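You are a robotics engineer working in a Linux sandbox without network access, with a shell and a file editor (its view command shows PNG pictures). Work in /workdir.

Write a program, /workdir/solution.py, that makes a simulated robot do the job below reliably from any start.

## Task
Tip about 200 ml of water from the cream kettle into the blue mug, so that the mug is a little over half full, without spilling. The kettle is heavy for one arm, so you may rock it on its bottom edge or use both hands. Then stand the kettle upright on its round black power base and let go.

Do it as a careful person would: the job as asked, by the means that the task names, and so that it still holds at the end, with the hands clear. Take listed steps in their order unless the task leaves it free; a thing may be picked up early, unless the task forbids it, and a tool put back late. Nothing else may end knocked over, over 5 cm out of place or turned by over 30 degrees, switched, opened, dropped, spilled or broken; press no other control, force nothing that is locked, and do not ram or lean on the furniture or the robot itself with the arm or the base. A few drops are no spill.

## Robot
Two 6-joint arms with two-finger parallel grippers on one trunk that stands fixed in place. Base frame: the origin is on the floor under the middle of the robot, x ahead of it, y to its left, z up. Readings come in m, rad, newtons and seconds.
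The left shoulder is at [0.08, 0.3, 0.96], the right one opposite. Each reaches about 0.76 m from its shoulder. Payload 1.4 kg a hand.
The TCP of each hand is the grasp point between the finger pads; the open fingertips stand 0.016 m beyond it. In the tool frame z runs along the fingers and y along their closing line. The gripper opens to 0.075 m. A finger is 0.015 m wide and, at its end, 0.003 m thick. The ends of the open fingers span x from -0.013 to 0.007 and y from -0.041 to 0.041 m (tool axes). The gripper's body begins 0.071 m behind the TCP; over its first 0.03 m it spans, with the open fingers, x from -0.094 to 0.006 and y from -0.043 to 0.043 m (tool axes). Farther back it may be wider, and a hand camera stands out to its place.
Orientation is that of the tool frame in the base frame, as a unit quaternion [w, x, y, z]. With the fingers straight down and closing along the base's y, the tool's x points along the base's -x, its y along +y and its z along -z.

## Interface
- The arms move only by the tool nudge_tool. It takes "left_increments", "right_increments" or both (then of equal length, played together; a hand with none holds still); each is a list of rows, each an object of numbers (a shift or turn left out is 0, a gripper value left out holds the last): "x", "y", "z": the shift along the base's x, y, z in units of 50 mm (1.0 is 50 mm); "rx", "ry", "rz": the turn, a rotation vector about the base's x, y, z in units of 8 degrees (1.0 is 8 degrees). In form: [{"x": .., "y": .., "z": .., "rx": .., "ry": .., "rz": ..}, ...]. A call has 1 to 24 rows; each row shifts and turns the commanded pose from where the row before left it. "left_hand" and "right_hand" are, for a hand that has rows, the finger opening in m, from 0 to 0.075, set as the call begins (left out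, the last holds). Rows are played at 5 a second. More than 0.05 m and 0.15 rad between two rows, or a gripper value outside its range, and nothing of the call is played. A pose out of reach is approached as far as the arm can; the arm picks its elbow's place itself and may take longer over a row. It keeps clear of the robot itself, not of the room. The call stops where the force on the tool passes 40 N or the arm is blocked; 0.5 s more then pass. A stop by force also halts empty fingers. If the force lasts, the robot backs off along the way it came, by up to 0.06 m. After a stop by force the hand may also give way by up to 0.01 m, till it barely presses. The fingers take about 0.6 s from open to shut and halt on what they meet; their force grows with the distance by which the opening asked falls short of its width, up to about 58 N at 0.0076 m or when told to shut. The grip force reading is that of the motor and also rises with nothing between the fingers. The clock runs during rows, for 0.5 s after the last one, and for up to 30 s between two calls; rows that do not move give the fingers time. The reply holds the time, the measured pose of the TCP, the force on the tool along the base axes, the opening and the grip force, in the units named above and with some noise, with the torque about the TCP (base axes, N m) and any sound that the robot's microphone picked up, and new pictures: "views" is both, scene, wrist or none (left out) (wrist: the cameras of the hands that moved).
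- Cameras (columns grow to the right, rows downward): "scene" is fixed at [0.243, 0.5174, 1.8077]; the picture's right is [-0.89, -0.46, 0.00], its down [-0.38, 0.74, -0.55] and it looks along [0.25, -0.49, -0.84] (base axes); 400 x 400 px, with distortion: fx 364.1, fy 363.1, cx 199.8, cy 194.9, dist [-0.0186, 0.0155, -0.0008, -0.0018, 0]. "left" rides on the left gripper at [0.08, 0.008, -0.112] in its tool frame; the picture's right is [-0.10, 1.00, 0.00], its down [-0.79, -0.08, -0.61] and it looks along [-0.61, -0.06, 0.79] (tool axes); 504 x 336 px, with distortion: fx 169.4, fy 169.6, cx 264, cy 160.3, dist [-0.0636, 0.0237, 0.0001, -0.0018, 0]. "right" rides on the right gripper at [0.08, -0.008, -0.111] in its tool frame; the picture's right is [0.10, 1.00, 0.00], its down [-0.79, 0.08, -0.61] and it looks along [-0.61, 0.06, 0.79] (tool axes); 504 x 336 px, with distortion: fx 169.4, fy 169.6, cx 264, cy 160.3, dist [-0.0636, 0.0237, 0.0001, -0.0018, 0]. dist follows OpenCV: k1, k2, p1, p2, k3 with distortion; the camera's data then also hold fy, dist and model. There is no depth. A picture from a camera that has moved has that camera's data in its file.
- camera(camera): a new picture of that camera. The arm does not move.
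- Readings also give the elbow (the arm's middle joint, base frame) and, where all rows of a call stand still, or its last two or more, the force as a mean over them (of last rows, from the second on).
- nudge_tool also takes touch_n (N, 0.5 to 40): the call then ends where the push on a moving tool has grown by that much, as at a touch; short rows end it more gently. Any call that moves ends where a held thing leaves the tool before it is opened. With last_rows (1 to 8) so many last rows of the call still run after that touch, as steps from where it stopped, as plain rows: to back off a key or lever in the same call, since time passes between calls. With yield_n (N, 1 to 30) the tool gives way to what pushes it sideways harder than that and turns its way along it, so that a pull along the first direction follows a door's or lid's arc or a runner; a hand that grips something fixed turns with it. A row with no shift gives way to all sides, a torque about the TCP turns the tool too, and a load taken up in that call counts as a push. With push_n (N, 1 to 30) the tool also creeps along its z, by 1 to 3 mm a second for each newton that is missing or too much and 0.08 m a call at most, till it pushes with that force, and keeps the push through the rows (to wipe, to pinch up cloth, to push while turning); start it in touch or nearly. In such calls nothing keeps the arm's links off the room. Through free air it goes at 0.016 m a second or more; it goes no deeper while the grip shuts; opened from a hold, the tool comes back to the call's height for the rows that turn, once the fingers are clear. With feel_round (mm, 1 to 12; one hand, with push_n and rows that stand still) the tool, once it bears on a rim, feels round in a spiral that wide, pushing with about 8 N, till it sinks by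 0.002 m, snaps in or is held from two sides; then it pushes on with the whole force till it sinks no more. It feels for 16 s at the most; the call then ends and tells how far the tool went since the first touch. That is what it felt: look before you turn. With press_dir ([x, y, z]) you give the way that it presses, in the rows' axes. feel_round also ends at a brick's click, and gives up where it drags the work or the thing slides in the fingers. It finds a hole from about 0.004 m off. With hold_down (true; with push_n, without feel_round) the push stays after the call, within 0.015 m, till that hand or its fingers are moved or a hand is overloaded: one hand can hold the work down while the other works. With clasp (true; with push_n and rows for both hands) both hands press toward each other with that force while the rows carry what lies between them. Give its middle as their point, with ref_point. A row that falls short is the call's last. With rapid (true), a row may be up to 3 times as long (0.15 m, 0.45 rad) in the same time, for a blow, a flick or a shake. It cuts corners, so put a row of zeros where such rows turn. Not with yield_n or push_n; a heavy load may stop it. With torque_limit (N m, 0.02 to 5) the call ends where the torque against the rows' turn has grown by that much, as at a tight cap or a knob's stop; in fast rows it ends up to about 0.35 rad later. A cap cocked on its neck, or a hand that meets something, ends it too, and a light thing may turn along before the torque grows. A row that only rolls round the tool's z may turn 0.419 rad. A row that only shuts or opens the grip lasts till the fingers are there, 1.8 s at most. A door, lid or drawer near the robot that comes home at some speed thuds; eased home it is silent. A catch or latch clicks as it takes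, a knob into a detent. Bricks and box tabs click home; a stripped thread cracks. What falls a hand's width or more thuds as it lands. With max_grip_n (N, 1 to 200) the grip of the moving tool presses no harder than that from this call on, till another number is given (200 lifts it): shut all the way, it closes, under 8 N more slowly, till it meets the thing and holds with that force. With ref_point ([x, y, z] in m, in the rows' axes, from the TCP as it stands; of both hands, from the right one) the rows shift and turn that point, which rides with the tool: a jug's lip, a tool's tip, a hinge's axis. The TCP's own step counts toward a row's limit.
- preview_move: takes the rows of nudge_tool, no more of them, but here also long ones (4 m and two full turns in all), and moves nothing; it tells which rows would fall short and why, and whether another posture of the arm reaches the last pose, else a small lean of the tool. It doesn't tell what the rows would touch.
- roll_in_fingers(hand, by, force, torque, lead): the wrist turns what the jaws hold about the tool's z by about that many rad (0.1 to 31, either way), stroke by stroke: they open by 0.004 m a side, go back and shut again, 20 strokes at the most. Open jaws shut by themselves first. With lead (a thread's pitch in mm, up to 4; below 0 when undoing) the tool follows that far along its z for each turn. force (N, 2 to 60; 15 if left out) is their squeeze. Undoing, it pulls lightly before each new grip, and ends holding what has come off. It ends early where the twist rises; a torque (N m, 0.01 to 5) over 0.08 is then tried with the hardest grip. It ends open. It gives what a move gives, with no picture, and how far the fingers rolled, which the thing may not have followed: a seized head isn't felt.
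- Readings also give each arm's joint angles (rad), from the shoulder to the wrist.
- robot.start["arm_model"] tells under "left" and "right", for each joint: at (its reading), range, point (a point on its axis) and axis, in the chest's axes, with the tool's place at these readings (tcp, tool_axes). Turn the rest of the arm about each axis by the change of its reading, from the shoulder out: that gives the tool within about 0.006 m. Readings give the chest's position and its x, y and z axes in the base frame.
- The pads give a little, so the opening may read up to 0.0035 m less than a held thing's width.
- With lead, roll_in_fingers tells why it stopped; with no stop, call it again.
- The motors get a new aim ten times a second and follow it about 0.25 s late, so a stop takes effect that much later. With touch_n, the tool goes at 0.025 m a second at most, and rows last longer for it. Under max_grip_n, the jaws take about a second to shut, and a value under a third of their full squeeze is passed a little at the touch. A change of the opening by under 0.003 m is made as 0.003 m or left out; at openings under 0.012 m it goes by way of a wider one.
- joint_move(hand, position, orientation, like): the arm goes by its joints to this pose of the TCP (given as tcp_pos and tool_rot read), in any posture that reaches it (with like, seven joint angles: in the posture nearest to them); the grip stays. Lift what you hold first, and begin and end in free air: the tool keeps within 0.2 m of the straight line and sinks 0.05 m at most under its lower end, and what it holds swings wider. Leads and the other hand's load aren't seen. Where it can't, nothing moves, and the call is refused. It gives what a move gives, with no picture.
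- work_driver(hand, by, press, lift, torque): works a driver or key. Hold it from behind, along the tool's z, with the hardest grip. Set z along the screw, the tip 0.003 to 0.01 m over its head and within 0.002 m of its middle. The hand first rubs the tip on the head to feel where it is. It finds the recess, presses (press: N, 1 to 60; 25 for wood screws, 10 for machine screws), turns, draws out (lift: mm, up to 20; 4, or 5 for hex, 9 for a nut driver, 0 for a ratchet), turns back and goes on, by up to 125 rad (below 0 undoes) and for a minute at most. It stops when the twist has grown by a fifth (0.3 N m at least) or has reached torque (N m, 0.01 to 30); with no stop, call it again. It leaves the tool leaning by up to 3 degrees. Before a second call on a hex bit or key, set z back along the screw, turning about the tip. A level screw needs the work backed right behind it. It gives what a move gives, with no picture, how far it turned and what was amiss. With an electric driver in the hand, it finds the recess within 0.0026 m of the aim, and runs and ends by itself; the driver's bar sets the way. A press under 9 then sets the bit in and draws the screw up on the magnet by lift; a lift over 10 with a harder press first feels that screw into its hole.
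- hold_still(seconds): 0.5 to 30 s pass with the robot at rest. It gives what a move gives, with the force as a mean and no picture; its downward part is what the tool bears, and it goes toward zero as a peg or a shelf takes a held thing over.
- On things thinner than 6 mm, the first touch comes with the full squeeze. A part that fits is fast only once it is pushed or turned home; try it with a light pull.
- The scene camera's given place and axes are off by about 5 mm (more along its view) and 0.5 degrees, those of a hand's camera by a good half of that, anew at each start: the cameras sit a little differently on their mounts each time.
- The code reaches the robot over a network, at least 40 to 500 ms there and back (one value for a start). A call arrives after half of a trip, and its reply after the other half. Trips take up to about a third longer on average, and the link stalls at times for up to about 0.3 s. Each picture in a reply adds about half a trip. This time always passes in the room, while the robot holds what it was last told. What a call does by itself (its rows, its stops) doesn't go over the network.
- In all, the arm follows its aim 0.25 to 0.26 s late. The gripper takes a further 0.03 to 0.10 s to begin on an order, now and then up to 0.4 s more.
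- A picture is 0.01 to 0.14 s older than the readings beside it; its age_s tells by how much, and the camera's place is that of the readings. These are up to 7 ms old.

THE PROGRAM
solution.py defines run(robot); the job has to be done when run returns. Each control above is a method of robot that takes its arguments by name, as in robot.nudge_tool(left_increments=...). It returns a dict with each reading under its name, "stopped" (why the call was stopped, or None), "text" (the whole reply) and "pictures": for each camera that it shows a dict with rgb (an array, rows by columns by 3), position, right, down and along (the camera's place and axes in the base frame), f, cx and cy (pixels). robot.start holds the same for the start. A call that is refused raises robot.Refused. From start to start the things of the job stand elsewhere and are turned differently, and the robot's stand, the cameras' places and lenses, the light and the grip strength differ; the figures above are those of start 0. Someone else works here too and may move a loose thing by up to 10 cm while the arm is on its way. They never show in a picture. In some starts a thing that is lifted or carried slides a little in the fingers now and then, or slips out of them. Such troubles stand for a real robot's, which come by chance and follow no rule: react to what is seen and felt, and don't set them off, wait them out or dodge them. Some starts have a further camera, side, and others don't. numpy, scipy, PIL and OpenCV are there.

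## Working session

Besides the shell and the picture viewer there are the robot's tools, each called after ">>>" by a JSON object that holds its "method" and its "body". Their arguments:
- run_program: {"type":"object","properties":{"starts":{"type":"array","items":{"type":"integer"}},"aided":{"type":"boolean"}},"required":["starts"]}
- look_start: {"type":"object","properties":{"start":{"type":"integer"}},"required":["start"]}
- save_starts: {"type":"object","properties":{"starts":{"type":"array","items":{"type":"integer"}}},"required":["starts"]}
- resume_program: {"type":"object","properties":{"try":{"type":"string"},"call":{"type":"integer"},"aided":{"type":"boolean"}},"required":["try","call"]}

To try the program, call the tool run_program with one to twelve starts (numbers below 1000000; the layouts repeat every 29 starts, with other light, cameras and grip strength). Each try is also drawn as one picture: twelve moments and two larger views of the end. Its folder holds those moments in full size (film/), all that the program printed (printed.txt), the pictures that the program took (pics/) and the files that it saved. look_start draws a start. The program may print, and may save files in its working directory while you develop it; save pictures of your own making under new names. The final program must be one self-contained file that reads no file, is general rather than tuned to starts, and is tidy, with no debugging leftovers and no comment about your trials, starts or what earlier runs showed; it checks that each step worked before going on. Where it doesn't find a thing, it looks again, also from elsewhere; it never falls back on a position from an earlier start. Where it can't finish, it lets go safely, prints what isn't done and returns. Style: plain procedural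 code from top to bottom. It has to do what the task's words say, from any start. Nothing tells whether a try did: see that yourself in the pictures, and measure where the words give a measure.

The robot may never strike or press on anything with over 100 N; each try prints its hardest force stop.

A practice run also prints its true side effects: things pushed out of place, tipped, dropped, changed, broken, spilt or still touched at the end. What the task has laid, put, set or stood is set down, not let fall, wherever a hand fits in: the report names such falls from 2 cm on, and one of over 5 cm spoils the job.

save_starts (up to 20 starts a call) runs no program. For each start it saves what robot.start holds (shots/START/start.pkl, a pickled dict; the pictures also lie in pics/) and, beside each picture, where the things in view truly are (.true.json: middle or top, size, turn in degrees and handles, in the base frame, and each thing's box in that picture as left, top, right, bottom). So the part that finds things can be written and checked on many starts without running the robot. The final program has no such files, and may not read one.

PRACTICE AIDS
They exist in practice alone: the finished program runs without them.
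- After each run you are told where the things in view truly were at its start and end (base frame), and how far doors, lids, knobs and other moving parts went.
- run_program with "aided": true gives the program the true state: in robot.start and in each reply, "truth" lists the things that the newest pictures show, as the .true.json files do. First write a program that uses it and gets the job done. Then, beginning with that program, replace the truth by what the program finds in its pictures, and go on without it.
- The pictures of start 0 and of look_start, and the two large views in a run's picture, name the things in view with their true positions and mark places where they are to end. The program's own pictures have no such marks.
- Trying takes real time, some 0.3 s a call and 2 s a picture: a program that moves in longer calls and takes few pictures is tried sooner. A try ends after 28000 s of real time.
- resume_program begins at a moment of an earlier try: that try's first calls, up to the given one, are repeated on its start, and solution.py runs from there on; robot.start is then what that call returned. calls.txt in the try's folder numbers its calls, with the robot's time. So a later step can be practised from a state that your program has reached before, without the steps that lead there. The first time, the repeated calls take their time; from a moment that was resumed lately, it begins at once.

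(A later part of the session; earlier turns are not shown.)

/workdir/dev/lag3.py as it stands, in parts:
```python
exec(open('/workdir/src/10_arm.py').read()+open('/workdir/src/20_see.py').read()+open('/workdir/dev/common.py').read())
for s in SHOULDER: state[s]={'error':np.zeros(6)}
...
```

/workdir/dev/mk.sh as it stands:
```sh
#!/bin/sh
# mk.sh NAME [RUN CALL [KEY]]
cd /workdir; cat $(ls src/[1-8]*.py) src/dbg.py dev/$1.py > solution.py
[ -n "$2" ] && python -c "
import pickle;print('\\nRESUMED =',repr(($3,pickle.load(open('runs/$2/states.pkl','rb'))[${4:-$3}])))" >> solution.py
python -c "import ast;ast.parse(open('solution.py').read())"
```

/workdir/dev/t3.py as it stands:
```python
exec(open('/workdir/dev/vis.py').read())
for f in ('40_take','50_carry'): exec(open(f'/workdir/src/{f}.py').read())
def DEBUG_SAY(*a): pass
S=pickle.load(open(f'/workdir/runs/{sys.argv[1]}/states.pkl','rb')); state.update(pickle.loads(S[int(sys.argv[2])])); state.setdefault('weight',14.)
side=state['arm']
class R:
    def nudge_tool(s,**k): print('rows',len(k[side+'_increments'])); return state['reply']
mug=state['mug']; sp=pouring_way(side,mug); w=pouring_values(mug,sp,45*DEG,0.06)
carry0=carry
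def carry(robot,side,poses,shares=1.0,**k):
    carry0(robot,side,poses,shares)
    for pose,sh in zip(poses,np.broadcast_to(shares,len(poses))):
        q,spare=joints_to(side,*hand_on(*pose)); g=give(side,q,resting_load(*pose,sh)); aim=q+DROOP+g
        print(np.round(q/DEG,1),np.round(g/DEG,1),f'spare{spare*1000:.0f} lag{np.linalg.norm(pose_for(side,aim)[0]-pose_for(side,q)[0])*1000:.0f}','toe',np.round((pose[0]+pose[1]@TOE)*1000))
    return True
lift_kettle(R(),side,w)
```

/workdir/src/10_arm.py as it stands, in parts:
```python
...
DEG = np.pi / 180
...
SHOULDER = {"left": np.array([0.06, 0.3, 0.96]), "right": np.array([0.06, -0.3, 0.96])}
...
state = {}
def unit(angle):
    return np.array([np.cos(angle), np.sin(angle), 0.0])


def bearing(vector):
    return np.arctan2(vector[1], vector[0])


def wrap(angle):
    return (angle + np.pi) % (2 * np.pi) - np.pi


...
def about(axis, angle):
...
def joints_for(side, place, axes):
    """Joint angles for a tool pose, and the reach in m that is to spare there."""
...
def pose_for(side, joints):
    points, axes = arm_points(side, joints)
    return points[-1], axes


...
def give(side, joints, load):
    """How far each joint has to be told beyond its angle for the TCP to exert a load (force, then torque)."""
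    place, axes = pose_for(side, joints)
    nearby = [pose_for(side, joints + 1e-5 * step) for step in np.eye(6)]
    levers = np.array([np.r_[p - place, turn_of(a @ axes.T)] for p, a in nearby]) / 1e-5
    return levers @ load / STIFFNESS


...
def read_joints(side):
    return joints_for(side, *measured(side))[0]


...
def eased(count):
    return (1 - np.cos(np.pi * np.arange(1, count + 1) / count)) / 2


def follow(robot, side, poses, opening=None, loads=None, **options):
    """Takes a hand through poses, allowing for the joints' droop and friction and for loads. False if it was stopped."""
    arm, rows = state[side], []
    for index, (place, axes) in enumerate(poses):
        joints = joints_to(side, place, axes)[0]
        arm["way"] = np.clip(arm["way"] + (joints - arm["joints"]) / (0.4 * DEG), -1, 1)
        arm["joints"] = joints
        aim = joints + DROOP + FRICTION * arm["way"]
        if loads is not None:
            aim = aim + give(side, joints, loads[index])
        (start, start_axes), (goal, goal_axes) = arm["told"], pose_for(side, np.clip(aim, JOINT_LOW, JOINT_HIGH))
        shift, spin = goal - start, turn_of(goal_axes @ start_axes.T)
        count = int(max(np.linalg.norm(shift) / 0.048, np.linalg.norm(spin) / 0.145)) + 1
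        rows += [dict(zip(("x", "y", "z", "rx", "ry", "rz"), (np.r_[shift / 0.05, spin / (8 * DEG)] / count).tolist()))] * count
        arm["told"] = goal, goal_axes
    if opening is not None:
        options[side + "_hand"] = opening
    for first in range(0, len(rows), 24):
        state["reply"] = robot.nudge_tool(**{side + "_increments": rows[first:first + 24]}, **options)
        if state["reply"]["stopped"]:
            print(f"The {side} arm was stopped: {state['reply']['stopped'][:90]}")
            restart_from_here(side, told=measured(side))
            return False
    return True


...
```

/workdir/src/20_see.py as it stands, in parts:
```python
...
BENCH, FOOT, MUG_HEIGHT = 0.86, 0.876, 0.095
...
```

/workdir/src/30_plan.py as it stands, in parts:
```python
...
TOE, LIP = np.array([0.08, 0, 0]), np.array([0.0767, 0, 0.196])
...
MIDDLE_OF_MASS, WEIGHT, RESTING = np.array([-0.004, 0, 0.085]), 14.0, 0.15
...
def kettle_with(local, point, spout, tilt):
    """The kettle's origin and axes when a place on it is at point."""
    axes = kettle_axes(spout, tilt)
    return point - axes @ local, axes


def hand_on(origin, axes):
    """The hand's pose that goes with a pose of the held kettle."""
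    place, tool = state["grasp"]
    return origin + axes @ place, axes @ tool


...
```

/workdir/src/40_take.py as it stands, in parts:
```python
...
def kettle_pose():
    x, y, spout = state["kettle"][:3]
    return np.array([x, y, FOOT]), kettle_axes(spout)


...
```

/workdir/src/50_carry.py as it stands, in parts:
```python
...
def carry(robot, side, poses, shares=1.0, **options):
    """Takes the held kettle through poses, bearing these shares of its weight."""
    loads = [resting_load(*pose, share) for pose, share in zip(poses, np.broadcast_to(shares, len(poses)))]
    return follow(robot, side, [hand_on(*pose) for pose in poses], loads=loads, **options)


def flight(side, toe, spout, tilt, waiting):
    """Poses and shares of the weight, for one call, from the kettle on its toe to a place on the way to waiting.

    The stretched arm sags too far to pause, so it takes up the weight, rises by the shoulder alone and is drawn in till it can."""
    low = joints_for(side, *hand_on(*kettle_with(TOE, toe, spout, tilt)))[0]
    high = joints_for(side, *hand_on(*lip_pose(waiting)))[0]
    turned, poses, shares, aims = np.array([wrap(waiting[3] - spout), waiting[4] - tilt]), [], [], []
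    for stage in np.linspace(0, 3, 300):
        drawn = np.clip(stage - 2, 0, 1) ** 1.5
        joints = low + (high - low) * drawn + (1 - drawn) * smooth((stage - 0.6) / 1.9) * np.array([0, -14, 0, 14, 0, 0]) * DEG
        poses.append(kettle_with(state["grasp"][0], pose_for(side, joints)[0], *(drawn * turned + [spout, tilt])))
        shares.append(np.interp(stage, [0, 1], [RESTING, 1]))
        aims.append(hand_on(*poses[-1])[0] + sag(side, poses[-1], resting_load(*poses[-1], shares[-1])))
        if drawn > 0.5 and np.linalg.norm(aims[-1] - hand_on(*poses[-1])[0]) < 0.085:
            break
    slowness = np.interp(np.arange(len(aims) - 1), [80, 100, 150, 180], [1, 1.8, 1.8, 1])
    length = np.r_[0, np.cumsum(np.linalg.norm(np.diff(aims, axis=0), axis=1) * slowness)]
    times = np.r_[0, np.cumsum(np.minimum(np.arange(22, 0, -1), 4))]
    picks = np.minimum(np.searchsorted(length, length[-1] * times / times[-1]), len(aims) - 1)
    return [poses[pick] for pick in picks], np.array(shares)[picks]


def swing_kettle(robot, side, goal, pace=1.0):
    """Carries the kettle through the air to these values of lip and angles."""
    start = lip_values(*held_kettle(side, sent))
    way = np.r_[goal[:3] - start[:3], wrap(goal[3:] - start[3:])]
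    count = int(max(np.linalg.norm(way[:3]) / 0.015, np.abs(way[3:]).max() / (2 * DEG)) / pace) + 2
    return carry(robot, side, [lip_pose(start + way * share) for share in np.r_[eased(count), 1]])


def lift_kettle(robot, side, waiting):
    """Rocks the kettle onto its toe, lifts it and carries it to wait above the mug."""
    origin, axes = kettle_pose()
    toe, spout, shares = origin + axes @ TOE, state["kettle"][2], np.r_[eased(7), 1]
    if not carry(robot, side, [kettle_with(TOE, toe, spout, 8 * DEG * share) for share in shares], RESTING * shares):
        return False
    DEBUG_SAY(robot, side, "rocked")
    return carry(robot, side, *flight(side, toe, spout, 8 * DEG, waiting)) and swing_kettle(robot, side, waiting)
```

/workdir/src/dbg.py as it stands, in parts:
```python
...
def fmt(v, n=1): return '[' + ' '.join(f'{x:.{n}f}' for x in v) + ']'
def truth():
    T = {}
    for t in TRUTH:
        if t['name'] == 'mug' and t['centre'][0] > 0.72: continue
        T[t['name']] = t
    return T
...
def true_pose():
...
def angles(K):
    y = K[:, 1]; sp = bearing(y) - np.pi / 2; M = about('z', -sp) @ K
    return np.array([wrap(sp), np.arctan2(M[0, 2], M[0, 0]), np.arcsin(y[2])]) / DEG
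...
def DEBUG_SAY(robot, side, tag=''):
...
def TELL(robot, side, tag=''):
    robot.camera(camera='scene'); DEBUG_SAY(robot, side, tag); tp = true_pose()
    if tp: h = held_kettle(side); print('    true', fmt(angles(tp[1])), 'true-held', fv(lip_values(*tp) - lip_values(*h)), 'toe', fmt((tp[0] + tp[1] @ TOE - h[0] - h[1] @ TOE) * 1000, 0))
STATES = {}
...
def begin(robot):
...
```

>>> {"method": "resume_program", "body": {"try": "043_start10", "call": 74}}

```text
start 10: the program ran to its end; ended at 214 s after 9 calls; force stops 0; side effects: kettle is still touched; picture: runs/050_start10/film.png
truly, at the start (base frame, m): kettle middle [0.76, -0.013, 0.974], turned -90.0 degrees; mug middle [0.448, 0.079, 0.907], turned -61.0 degrees; kettle base middle [0.76, 0.018, 0.871], turned -90.0 degrees; bench tuner power key middle [0.564, -0.296, 0.882], slid to -0.0 (shut 0.0, open 0.002); bench tuner middle [0.56, -0.25, 0.87], turned -90.0 degrees; ukulele g string middle [0.428, -0.328, 0.929], slid to -0.0 (shut 0.0, open 0.003); ukulele c string middle [0.417, -0.328, 0.929], slid to -0.0 (shut 0.0, open 0.003); ukulele e string middle [0.405, -0.327, 0.929], slid to -0.0 (shut 0.0, open 0.003); ukulele a string middle [0.394, -0.327, 0.929], slid to -0.0 (shut 0.0, open 0.003); ukulele middle [0.41, -0.341, 0.894], turned 178.0 degrees; metronome tempo knob middle [0.622, -0.26, 0.896], turned to 135.0 degrees (shut 0.0, open 270.0); metronome run knob middle [0.622, -0.2, 0.896], turned to 0.0 degrees (shut 0.0, open 90.0); metronome rod middle [0.641, -0.23, 0.99], turned to -0.0 degrees (shut -30.0, open 30.0); metronome middle [0.678, -0.23, 0.965], turned -90.0 degrees; parts scale tare key middle [0.64, -0.455, 0.884], slid to -0.0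 (shut 0.0, open 0.002); foam windscreen middle [0.54, -0.53, 0.889]
truly, at the end (base frame, m): kettle middle [0.743, 0.006, 0.99], turned -136.0 degrees; mug middle [0.448, 0.079, 0.907], turned -61.0 degrees; kettle base middle [0.76, 0.018, 0.871], turned -90.0 degrees; kettle lid middle [0.781, 0.028, 1.085], turned to -0.0 degrees (shut 0.0, open 82.0); kettle switch middle [0.647, 0.057, 0.928], turned to -0.0 degrees (shut 0.0, open 14.0); metronome rod middle [0.641, -0.231, 0.99], turned to 0.5 degrees (shut -30.0, open 30.0); metronome middle [0.678, -0.23, 0.965], turned -90.0 degrees; metronome run knob middle [0.622, -0.2, 0.896], turned to 0.0 degrees (shut 0.0, open 90.0); ukulele a peg middle [0.362, -0.527, 0.898], turned to 0.0 degrees (shut -180.0, open 180.0); ukulele a string middle [0.394, -0.327, 0.929], slid to -0.0 (shut 0.0, open 0.003); cleaning sponge middle [0.56, 0.08, 0.875]; ukulele e string middle [0.405, -0.327, 0.929], slid to -0.0 (shut 0.0, open 0.003); ukulele e peg middle [0.36, -0.563, 0.898], turned to 0.0 degrees (shut -180.0, open 180.0); metronome tempo knob middle [0.622, -0.26, 0.896], turned to 135.0 degrees (shut 0.0, open 270.0); ukulele c string middle [0.417, -0.328, 0.929], slid to -0.0 (shut 0.0, open 0.003); ukulele g string middle [0.428, -0.328, 0.929], slid to -0.0 (shut 0.0, open 0.003)
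truly, parts that move: bench tuner power key slides from 0 (shut) to 2 (open) mm: -0 at the start, -0 to -0 on the way, -0 at the end; ukulele g string slides from 0 (shut) to 3 (open) mm: -0 at the start, -0 to -0 on the way, -0 at the end; ukulele c string slides from 0 (shut) to 3 (open) mm: -0 at the start, -0 to -0 on the way, -0 at the end; ukulele e string slides from 0 (shut) to 3 (open) mm: -0 at the start, -0 to -0 on the way, -0 at the end; ukulele a string slides from 0 (shut) to 3 (open) mm: -0 at the start, -0 to -0 on the way, -0 at the end; metronome tempo knob turns from 0 (shut) to 270 (open) degrees: 135 at the start, 135 to 135 on the way, 135 at the end; metronome run knob turns from 0 (shut) to 90 (open) degrees: 0 at the start, 0 to 0 on the way, 0 at the end; metronome rod turns from -30 (shut) to 30 (open) degrees: -0 at the start, -0 to 0.5 on the way, 0.5 at the end
top 0.7 q[-23.9 55.7 58.0 -26.9 -17.8 -11.0] #76 t177 e[5 7 -6] r[1 0 1] w23.7 lag71 F[-2 -1 -4]
top 0.8 q[-23.9 55.8 57.8 -26.6 -18.0 -10.8] #77 t183 e[5 7 -6] r[1 0 1] w23.2 lag72 F[-9 2 -5]
top 0.9 q[-23.9 55.8 57.9 -27.3 -17.9 -11.4] #78 t188 e[5 6 -4] r[0 0 1] w23.0 lag69 F[-4 -0 -4]
top 1.0 q[-23.9 55.8 57.8 -27.7 -18.3 -11.4] #79 t193 e[5 5 -2] r[0 -0 1] w23.0 lag68 F[-7 1 -4]
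top 1.1 q[-23.9 55.8 57.7 -27.8 -18.2 -11.3] #80 t198 e[5 5 -2] r[0 -0 1] w23.0 lag68 F[-2 -2 -4]
top 1.2 q[-24.0 55.9 57.4 -27.5 -18.3 -11.7] #81 t204 e[4 3 0] r[-0 -0 1] w23.0 lag66 F[-4 0 -4]
top 1.3 q[-24.1 55.8 57.2 -27.3 -18.4 -11.7] #82 t209 e[3 2 1] r[-0 -0 0] w23.0 lag66 F[-2 -1 -4]
top 1.45 q[-23.9 55.8 57.2 -27.5 -18.3 -12.2] #83 t214 e[5 5 2] r[-1 -0 1] w23.0 lag64 F[6 -4 -3]
```

```bash
cd /workdir && cat > dev/e28.py <<'EOF'
def run(robot):
    robot = begin(robot); side = state['arm']
    origin, axes = kettle_pose()
    toe, spout, shares = origin + axes @ TOE, state["kettle"][2], np.r_[eased(7), 1]
    carry(robot, side, [kettle_with(TOE, toe, spout, 8 * DEG * share) for share in shares], RESTING * shares)
    TELL(robot, side, 'rocked')
    aside = unit(bearing(toe - SHOULDER[side]) + np.pi / 2)
    for top in (1.0, 1.15, 1.3, 1.45):
        P = [kettle_with(TOE, toe - 0.04 * aside * s, spout, 8 * DEG) for s in np.interp(np.arange(1, 24), [8, 12], [0, 1])]
        ok = carry(robot, side, P, np.interp(np.arange(1, 24), [0, 6, 15, 22], [RESTING, top, top, RESTING]))
        TELL(robot, side, f'top {top}'); o, K = true_pose(); d = o + K @ TOE - toe; print('   toe moved', fmt(d * 1000, 0), round(d @ aside * 1000))
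        if not ok or abs(d @ aside) > 0.025: break
        carry(robot, side, P[::-1], np.interp(np.arange(1, 24), [0, 6, 15, 22], [RESTING, top, top, RESTING]))
EOF
sh dev/mk.sh e28 043_start10 74
```

```text
(no output)
```

>>> {"method": "resume_program", "body": {"try": "043_start10", "call": 74, "aided": true}}

```text
start 10: the program ran to its end; ended at 178 s after 4 calls; force stops 0; side effects: kettle is still touched; picture: runs/051_start10/film.png
truly, at the start (base frame, m): kettle middle [0.76, -0.013, 0.974], turned -90.0 degrees; mug middle [0.448, 0.079, 0.907], turned -61.0 degrees; kettle base middle [0.76, 0.018, 0.871], turned -90.0 degrees; bench tuner power key middle [0.564, -0.296, 0.882], slid to -0.0 (shut 0.0, open 0.002); bench tuner middle [0.56, -0.25, 0.87], turned -90.0 degrees; ukulele g string middle [0.428, -0.328, 0.929], slid to -0.0 (shut 0.0, open 0.003); ukulele c string middle [0.417, -0.328, 0.929], slid to -0.0 (shut 0.0, open 0.003); ukulele e string middle [0.405, -0.327, 0.929], slid to -0.0 (shut 0.0, open 0.003); ukulele a string middle [0.394, -0.327, 0.929], slid to -0.0 (shut 0.0, open 0.003); ukulele middle [0.41, -0.341, 0.894], turned 178.0 degrees; metronome tempo knob middle [0.622, -0.26, 0.896], turned to 135.0 degrees (shut 0.0, open 270.0); metronome run knob middle [0.622, -0.2, 0.896], turned to 0.0 degrees (shut 0.0, open 90.0); metronome rod middle [0.641, -0.23, 0.99], turned to -0.0 degrees (shut -30.0, open 30.0); metronome middle [0.678, -0.23, 0.965], turned -90.0 degrees; parts scale tare key middle [0.64, -0.455, 0.884], slid to -0.0 (shut 0.0, open 0.002); foam windscreen middle [0.54, -0.53, 0.889]
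truly, at the end (base frame, m): kettle middle [0.728, -0.032, 0.989], turned -133.0 degrees; mug middle [0.448, 0.079, 0.907], turned -61.0 degrees; kettle base middle [0.761, 0.018, 0.871], turned -90.0 degrees; kettle lid middle [0.762, -0.006, 1.084], turned to -0.0 degrees (shut 0.0, open 82.0); metronome rod middle [0.641, -0.231, 0.99], turned to 0.5 degrees (shut -30.0, open 30.0); kettle switch middle [0.631, 0.012, 0.923], turned to -0.0 degrees (shut 0.0, open 14.0); metronome middle [0.678, -0.23, 0.965], turned -90.0 degrees; metronome run knob middle [0.622, -0.2, 0.896], turned to 0.0 degrees (shut 0.0, open 90.0); metronome tempo knob middle [0.622, -0.26, 0.896], turned to 135.0 degrees (shut 0.0, open 270.0); ukulele a peg middle [0.362, -0.527, 0.898], turned to 0.0 degrees (shut -180.0, open 180.0); ukulele a string middle [0.394, -0.327, 0.929], slid to -0.0 (shut 0.0, open 0.003); ukulele e string middle [0.405, -0.327, 0.929], slid to -0.0 (shut 0.0, open 0.003); ukulele e peg middle [0.36, -0.563, 0.898], turned to 0.0 degrees (shut -180.0, open 180.0); bench tuner middle [0.56, -0.25, 0.87], turned -90.0 degrees; ukulele c string middle [0.417, -0.328, 0.929], slid to -0.0 (shut 0.0, open 0.003); ukulele g string middle [0.428, -0.328, 0.929], slid to -0.0 (shut 0.0, open 0.003)
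truly, parts that move: bench tuner power key slides from 0 (shut) to 2 (open) mm: -0 at the start, -0 to -0 on the way, -0 at the end; ukulele g string slides from 0 (shut) to 3 (open) mm: -0 at the start, -0 to -0 on the way, -0 at the end; ukulele c string slides from 0 (shut) to 3 (open) mm: -0 at the start, -0 to -0 on the way, -0 at the end; ukulele e string slides from 0 (shut) to 3 (open) mm: -0 at the start, -0 to -0 on the way, -0 at the end; ukulele a string slides from 0 (shut) to 3 (open) mm: -0 at the start, -0 to -0 on the way, -0 at the end; metronome tempo knob turns from 0 (shut) to 270 (open) degrees: 135 at the start, 135 to 135 on the way, 135 at the end; metronome run knob turns from 0 (shut) to 90 (open) degrees: 0 at the start, 0 to 0 on the way, 0 at the end; metronome rod turns from -30 (shut) to 30 (open) degrees: -0 at the start, -0 to 0.5 on the way, 0.5 at the end
rocked #76 t172 e[3 4 -10] r[1 1 1] w24.2 lag76 F[-10 3 -6] K[0.771 0.023] y-138 t4 B[0.761 0.018] y-90
    true [42.3 4.3 0.5] true-held [-6 -7 9][-1.1 -3.5 -0.7] toe [4 0 8]
top 1.0 #78 t178 e[4 4 3] r[-1 0 2] w23.5 lag64 F[-6 1 -4] K[0.749 -0.009] y-133 t9 B[0.761 0.018] y-90
    true [46.8 8.3 3.7] true-held [-12 2 -0][2.7 -0.7 4.5] toe [-20 14 0]
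   toe moved [-32 -21 -0] -29
```

```bash
cd /workdir && cat > dev/e28.py <<'EOF'
def run(robot):
    robot = begin(robot); side = state['arm']
    origin, axes = kettle_pose()
    toe, spout, shares = origin + axes @ TOE, state["kettle"][2], np.r_[eased(7), 1]
    def rock(): carry(robot, side, [kettle_with(TOE, toe, spout, 8 * DEG * share) for share in shares], RESTING * shares)
    rock()
    aside = unit(bearing(toe - SHOULDER[side]) + np.pi / 2)
    low = joints_for(side, *hand_on(*kettle_with(TOE, toe, spout, 8 * DEG)))[0]
    n = np.arange(1, 24)
    for name, d in (('sh3', [0, -3, 0, 3, 0, 0]), ('sh6', [0, -6, 0, 6, 0, 0]), ('sh9', [0, -9, 0, 9, 0, 0]), ('sh13', [0, -13, 0, 13, 0, 0])):
        P = [kettle_with(state['grasp'][0], pose_for(side, low + np.array(d) * DEG * s)[0], spout, 8 * DEG) for s in np.interp(n, [4, 9, 13, 18], [0, 1, 1, 0])]
        ok = carry(robot, side, P, np.interp(n, [0, 4, 18, 22], [RESTING, 1, 1, RESTING]))
        q = read_joints(side); r = state['reply']; qc = q - give(side, q, np.r_[r['left_force'], r['left_moment']])
        DEBUG_SAY(robot, side, f'{name} q{fmt(q / DEG)}')
        if not ok: print(fmt(qc / DEG), pose_for(side, qc)[0]); break
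EOF
sh dev/mk.sh e28 043_start10 74
```

```text
(no output)
```

>>> {"method": "resume_program", "body": {"try": "043_start10", "call": 74}}

```text
start 10: the program ran to its end; ended at 175 s after 2 calls; force stops 0; side effects: kettle is still touched; picture: runs/052_start10/film.png
truly, at the start (base frame, m): kettle middle [0.76, -0.013, 0.974], turned -90.0 degrees; mug middle [0.448, 0.079, 0.907], turned -61.0 degrees; kettle base middle [0.76, 0.018, 0.871], turned -90.0 degrees; bench tuner power key middle [0.564, -0.296, 0.882], slid to -0.0 (shut 0.0, open 0.002); bench tuner middle [0.56, -0.25, 0.87], turned -90.0 degrees; ukulele g string middle [0.428, -0.328, 0.929], slid to -0.0 (shut 0.0, open 0.003); ukulele c string middle [0.417, -0.328, 0.929], slid to -0.0 (shut 0.0, open 0.003); ukulele e string middle [0.405, -0.327, 0.929], slid to -0.0 (shut 0.0, open 0.003); ukulele a string middle [0.394, -0.327, 0.929], slid to -0.0 (shut 0.0, open 0.003); ukulele middle [0.41, -0.341, 0.894], turned 178.0 degrees; metronome tempo knob middle [0.622, -0.26, 0.896], turned to 135.0 degrees (shut 0.0, open 270.0); metronome run knob middle [0.622, -0.2, 0.896], turned to 0.0 degrees (shut 0.0, open 90.0); metronome rod middle [0.641, -0.23, 0.99], turned to -0.0 degrees (shut -30.0, open 30.0); metronome middle [0.678, -0.23, 0.965], turned -90.0 degrees; parts scale tare key middle [0.64, -0.455, 0.884], slid to -0.0 (shut 0.0, open 0.002); foam windscreen middle [0.54, -0.53, 0.889]
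truly, at the end (base frame, m): kettle middle [0.741, 0.004, 0.983], turned -136.0 degrees; mug middle [0.448, 0.079, 0.907], turned -61.0 degrees; kettle base middle [0.761, 0.018, 0.871], turned -90.0 degrees; kettle lid middle [0.771, 0.025, 1.081], turned to -0.0 degrees (shut 0.0, open 82.0); kettle switch middle [0.65, 0.054, 0.914], turned to 0.0 degrees (shut 0.0, open 14.0); metronome rod middle [0.641, -0.231, 0.99], turned to 0.5 degrees (shut -30.0, open 30.0); metronome middle [0.678, -0.23, 0.965], turned -90.0 degrees; metronome run knob middle [0.622, -0.2, 0.896], turned to 0.0 degrees (shut 0.0, open 90.0); cleaning sponge middle [0.56, 0.08, 0.875]; ukulele a peg middle [0.362, -0.527, 0.898], turned to 0.0 degrees (shut -180.0, open 180.0); ukulele a string middle [0.394, -0.327, 0.929], slid to -0.0 (shut 0.0, open 0.003); metronome tempo knob middle [0.622, -0.26, 0.896], turned to 135.0 degrees (shut 0.0, open 270.0); ukulele e string middle [0.405, -0.327, 0.929], slid to -0.0 (shut 0.0, open 0.003); ukulele e peg middle [0.36, -0.563, 0.898], turned to 0.0 degrees (shut -180.0, open 180.0); ukulele c string middle [0.417, -0.328, 0.929], slid to -0.0 (shut 0.0, open 0.003); ukulele g string middle [0.428, -0.328, 0.929], slid to -0.0 (shut 0.0, open 0.003)
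truly, parts that move: bench tuner power key slides from 0 (shut) to 2 (open) mm: -0 at the start, -0 to -0 on the way, -0 at the end; ukulele g string slides from 0 (shut) to 3 (open) mm: -0 at the start, -0 to -0 on the way, -0 at the end; ukulele c string slides from 0 (shut) to 3 (open) mm: -0 at the start, -0 to -0 on the way, -0 at the end; ukulele e string slides from 0 (shut) to 3 (open) mm: -0 at the start, -0 to -0 on the way, -0 at the end; ukulele a string slides from 0 (shut) to 3 (open) mm: -0 at the start, -0 to -0 on the way, -0 at the end; metronome tempo knob turns from 0 (shut) to 270 (open) degrees: 135 at the start, 135 to 135 on the way, 135 at the end; metronome run knob turns from 0 (shut) to 90 (open) degrees: 0 at the start, 0 to 0 on the way, 0 at the end; metronome rod turns from -30 (shut) to 30 (open) degrees: -0 at the start, -0 to 0.5 on the way, 0.5 at the end
The left arm was stopped: stopped in row 11 (left hand): the arm was blocked; the commanded pose is now the measured
sh3 q[-24.4 54.6 58.2 -23.1 -18.9 -9.6] #76 t175 e[0 0 0] r[0 0 0] w23.2 lag0 F[-14 4 -2]
[-23.1 54.3 56.7 -28.6 -14.0 -10.2] [ 0.705 -0.027  1.071]
```

```bash
cd /workdir && python - <<'EOF'
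s=open('src/50_carry.py').read()
a=s.index('def lift_kettle')
s=s[:a]+'''def on_toe(values):
    """The kettle's origin and axes for the x and y of its toe on the base, its spout bearing and its tilt."""
    return kettle_with(TOE, np.r_[values[:2], FOOT], *values[2:])


def toe_values(back, aside, tilt):
    """The toe so far back from its seat and so far toward the arm's side."""
    x, y, spout = state["kettle"][:3]
    return np.r_[[x, y] + (about("z", spout) @ (TOE - [back, -aside, 0]))[:2], spout, tilt]


def walk(robot, side, start, goal):
    """Slides the toe across the base, with most of the weight taken off it meanwhile."""
    poses = [on_toe(start + (goal - start) * share) for share in np.r_[0, 0, 0, eased(13), 1, 1, 1, 1, 1]]
    return carry(robot, side, poses, np.interp(np.arange(21), [-1, 3, 16, 19], [RESTING, 0.75, 0.75, RESTING]))


def lift_kettle(robot, side, waiting):
    """Rocks the kettle onto its toe, draws it back across the base, lifts it and carries it to wait above the mug."""
    shares, rocked, drawn = np.r_[eased(7), 1], toe_values(0, 0, 9 * DEG), toe_values(0.09, 0.01, 20 * DEG)
    if not carry(robot, side, [on_toe(toe_values(0, 0, rocked[3] * share)) for share in shares], RESTING * shares):
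        return False
    TELL(robot, side, "rocked")
    if not walk(robot, side, rocked, drawn):
        return False
    TELL(robot, side, "walked")
    return carry(robot, side, *flight(side, drawn, waiting)) and swing_kettle(robot, side, waiting)
'''
s=s.replace("def flight(side, toe, spout, tilt, waiting):","def flight(side, resting, waiting):")
s=s.replace("low = joints_for(side, *hand_on(*kettle_with(TOE, toe, spout, tilt)))[0]","low = joints_for(side, *hand_on(*on_toe(resting)))[0]")
s=s.replace("np.array([wrap(waiting[3] - spout), waiting[4] - tilt]), [], [], []","wrap(waiting[3:5] - resting[2:]), [], [], []").replace("*(drawn * turned + [spout, tilt])","*(resting[2:] + drawn * turned)")
s=s.replace("np.array([0, -14, 0, 14, 0, 0])","np.array([0, -10, 0, 10, 0, 0])")
open('src/50_carry.py','w').write(s)
s=open('src/10_arm.py').read()
s=s.replace("            aim = aim + give(side, joints, loads[index])\n","            extra = give(side, joints, loads[index])\n            aim = aim + extra + 0.1 * np.abs(extra) * arm[\"way\"]\n")
open('src/10_arm.py','w').write(s)
s=open('src/dbg.py').read()
s=s.replace("""fmt((tp[0] + tp[1] @ TOE - h[0] - h[1] @ TOE) * 1000, 0))""","""fmt((tp[0] + tp[1] @ TOE - h[0] - h[1] @ TOE) * 1000, 0), 'toe on base', fmt((tp[0] + tp[1] @ TOE - np.r_[truth().get('kettle base', {'centre': state['kettle']})['centre'][:2], FOOT]) @ about('z', angles(tp[1])[0] * DEG) * 1000, 0))""")
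open('src/dbg.py','w').write(s)
EOF
sed -i 's/^def DEBUG_SAY(\*a): pass/def DEBUG_SAY(*a): pass\nTELL=DEBUG_SAY/' dev/t3.py
python dev/t3.py 044_start10 76 | sed -n '10,56p' | cut -c1-130 | awk 'NR%2==1'; sh dev/mk.sh e27 043_start10 74
```

```text
rows 21
[-24.1  56.   56.4 -26.7 -18.2 -13.4] [  0.8  -4.1  -2.9 -11.4   1.3   3.6] spare34 lag122 toe [821.  64. 876.]
[-24.2  55.8  56.6 -26.7 -18.2 -13.5] [  0.3  -5.9  -4.2 -16.5   0.5   5.6] spare34 lag174 toe [820.  63. 876.]
[-24.7  54.6  57.9 -26.6 -17.6 -14.7] [  0.3  -5.8  -4.1 -16.4   0.5   5.4] spare37 lag173 toe [812.  57. 876.]
[-25.5  52.6  60.  -26.4 -16.5 -16.6] [  0.3  -5.8  -4.1 -16.2   0.5   5.2] spare40 lag170 toe [798.  47. 876.]
[-26.6  50.4  62.2 -25.9 -15.3 -19.1] [  0.3  -5.6  -4.1 -15.9   0.5   4.8] spare44 lag167 toe [780.  34. 876.]
[-27.5  48.4  64.  -25.5 -14.2 -21.4] [  0.3  -5.6  -4.  -15.7   0.5   4.5] spare47 lag164 toe [764.  22. 876.]
[-28.2  47.1  65.1 -25.1 -13.4 -23. ] [  0.3  -5.5  -4.  -15.5   0.5   4.3] spare50 lag162 toe [752.  14. 876.]
[-28.5  46.7  65.5 -24.9 -13.1 -23.6] [  0.3  -5.5  -4.  -15.5   0.5   4.2] spare50 lag162 toe [748.  11. 876.]
[-28.5  46.7  65.5 -24.9 -13.1 -23.6] [  0.5  -4.2  -3.1 -11.9   0.9   3.2] spare50 lag125 toe [748.  11. 876.]
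[-28.5  46.7  65.5 -24.9 -13.1 -23.6] [ 1.  -1.7 -1.3 -4.8  1.8  1.1] spare50 lag54 toe [748.  11. 876.]
rows 23
[-28.5  46.7  65.5 -24.9 -13.1 -23.6] [ 0.8 -2.7 -2.  -7.7  1.5  2. ] spare50 lag82 toe [748.  11. 876.]
[-28.5  46.7  65.5 -24.9 -13.1 -23.6] [  0.4  -4.6  -3.4 -13.    0.8   3.5] spare50 lag136 toe [748.  11. 876.]
[-28.5  46.1  65.5 -24.4 -13.1 -23.6] [  0.1  -6.3  -4.6 -18.    0.1   4.9] spare50 lag187 toe [747.  11. 880.]
[-28.5  44.3  65.5 -22.5 -13.1 -23.6] [ -0.   -7.   -5.1 -19.9  -0.1   5.5] spare50 lag206 toe [743.  14. 894.]
[-28.5  39.8  65.5 -18.  -13.1 -23.6] [ -0.   -6.8  -5.1 -19.9  -0.1   5.5] spare50 lag204 toe [730.  21. 928.]
[-26.8  29.4  71.3 -13.  -19.  -26.7] [ -0.   -6.4  -5.1 -19.9  -0.    4.9] spare62 lag192 toe [690.  28. 968.]
[-24.5  18.   79.5  -9.3 -27.5 -31. ] [  0.   -5.9  -5.1 -19.4   0.1   4.2] spare81 lag172 toe [633.  34. 995.]
[-22.3   7.2  87.4  -5.9 -35.8 -35. ] [  0.   -5.2  -4.9 -18.4   0.1   3.4] spare101 lag148 toe [ 569.   42. 1010.]
[-20.1  -3.3  95.   -2.5 -44.  -38.8] [ -0.   -4.5  -4.7 -16.9   0.1   2.7] spare122 lag123 toe [ 498.   51. 1018.]
[-18.  -12.9 101.8   0.9 -51.6 -42.1] [ -0.   -3.9  -4.5 -15.3   0.    1.9] spare143 lag99 toe [ 428.   61. 1018.]
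[-16.9 -18.4 105.7   3.  -55.9 -43.8] [  0.   -3.5  -4.3 -14.2  -0.    1.5] spare155 lag85 toe [ 387.   68. 1016.]
rows 7
```

>>> {"method": "resume_program", "body": {"try": "043_start10", "call": 74, "aided": true}}

```text
start 10: the program ran to its end; ended at 181 s after 7 calls; force stops 1, the hardest at 40 N; side effects: kettle is still touched; picture: runs/053_start10/film.png
truly, at the start (base frame, m): kettle middle [0.76, -0.013, 0.974], turned -90.0 degrees; mug middle [0.448, 0.079, 0.907], turned -61.0 degrees; kettle base middle [0.76, 0.018, 0.871], turned -90.0 degrees; bench tuner power key middle [0.564, -0.296, 0.882], slid to -0.0 (shut 0.0, open 0.002); bench tuner middle [0.56, -0.25, 0.87], turned -90.0 degrees; ukulele g string middle [0.428, -0.328, 0.929], slid to -0.0 (shut 0.0, open 0.003); ukulele c string middle [0.417, -0.328, 0.929], slid to -0.0 (shut 0.0, open 0.003); ukulele e string middle [0.405, -0.327, 0.929], slid to -0.0 (shut 0.0, open 0.003); ukulele a string middle [0.394, -0.327, 0.929], slid to -0.0 (shut 0.0, open 0.003); ukulele middle [0.41, -0.341, 0.894], turned 178.0 degrees; metronome tempo knob middle [0.622, -0.26, 0.896], turned to 135.0 degrees (shut 0.0, open 270.0); metronome run knob middle [0.622, -0.2, 0.896], turned to 0.0 degrees (shut 0.0, open 90.0); metronome rod middle [0.641, -0.23, 0.99], turned to -0.0 degrees (shut -30.0, open 30.0); metronome middle [0.678, -0.23, 0.965], turned -90.0 degrees; parts scale tare key middle [0.64, -0.455, 0.884], slid to -0.0 (shut 0.0, open 0.002); foam windscreen middle [0.54, -0.53, 0.889]
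truly, at the end (base frame, m): kettle middle [0.665, -0.024, 1.007], turned -139.0 degrees; mug middle [0.448, 0.079, 0.907], turned -61.0 degrees; kettle base middle [0.76, 0.017, 0.871], turned -90.0 degrees; kettle lid middle [0.725, 0.003, 1.089], turned to -0.0 degrees (shut 0.0, open 82.0); kettle switch middle [0.561, 0.029, 0.963], turned to -0.0 degrees (shut 0.0, open 14.0); metronome rod middle [0.641, -0.231, 0.99], turned to 0.5 degrees (shut -30.0, open 30.0); metronome run knob middle [0.622, -0.2, 0.896], turned to 0.0 degrees (shut 0.0, open 90.0); metronome middle [0.678, -0.23, 0.965], turned -90.0 degrees; ukulele a peg middle [0.362, -0.527, 0.898], turned to 0.0 degrees (shut -180.0, open 180.0); ukulele a string middle [0.394, -0.327, 0.929], slid to -0.0 (shut 0.0, open 0.003); ukulele e string middle [0.405, -0.327, 0.929], slid to -0.0 (shut 0.0, open 0.003); ukulele e peg middle [0.36, -0.563, 0.898], turned to 0.0 degrees (shut -180.0, open 180.0); metronome tempo knob middle [0.622, -0.26, 0.896], turned to 135.0 degrees (shut 0.0, open 270.0); ukulele c string middle [0.417, -0.328, 0.929], slid to -0.0 (shut 0.0, open 0.003); cleaning sponge middle [0.56, 0.08, 0.875]; ukulele g string middle [0.428, -0.328, 0.929], slid to -0.0 (shut 0.0, open 0.003)
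truly, parts that move: bench tuner power key slides from 0 (shut) to 2 (open) mm: -0 at the start, -0 to -0 on the way, -0 at the end; ukulele g string slides from 0 (shut) to 3 (open) mm: -0 at the start, -0 to -0 on the way, -0 at the end; ukulele c string slides from 0 (shut) to 3 (open) mm: -0 at the start, -0 to -0 on the way, -0 at the end; ukulele e string slides from 0 (shut) to 3 (open) mm: -0 at the start, -0 to -0 on the way, -0 at the end; ukulele a string slides from 0 (shut) to 3 (open) mm: -0 at the start, -0 to -0 on the way, -0 at the end; metronome tempo knob turns from 0 (shut) to 270 (open) degrees: 135 at the start, 135 to 135 on the way, 135 at the end; metronome run knob turns from 0 (shut) to 90 (open) degrees: 0 at the start, 0 to 0 on the way, 0 at the end; metronome rod turns from -30 (shut) to 30 (open) degrees: -0 at the start, -0 to 0.5 on the way, 0.5 at the end
start #76 t170 e[2 1 1] r[-2 1 1] w25.1 lag7 F[-4 3 1] K[0.758 0.012] y-137 t0 B[0.760 0.017] y-90
    true [42.6 -0.2 0.0] true-held [-4 3 -1][0.5 0.4 -0.4] toe [-4 1 -1] toe on base [76 -2 1]
rocked #78 t173 e[3 3 -9] r[1 1 1] w24.2 lag70 F[-10 2 -5] K[0.774 0.025] y-137 t6 B[0.760 0.018] y-90
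    true [43.1 5.9 0.9] true-held [-5 -4 8][-0.2 -3.0 -0.3] toe [3 2 7] toe on base [85 -2 -2]
walked #80 t178 e[8 9 -9] r[2 -0 2] w23.2 lag60 F[8 -5 -3] K[0.723 -0.002] y-136 t17 B[0.760 0.018] y-90
    true [43.8 16.6 1.9] true-held [-1 -3 5][-0.7 -2.1 0.9] toe [1 5 3] toe on base [7 15 -2]
The left arm was stopped: stopped in row 12 (left hand): the force on the tool passed its limit at 40 N (the reading
```

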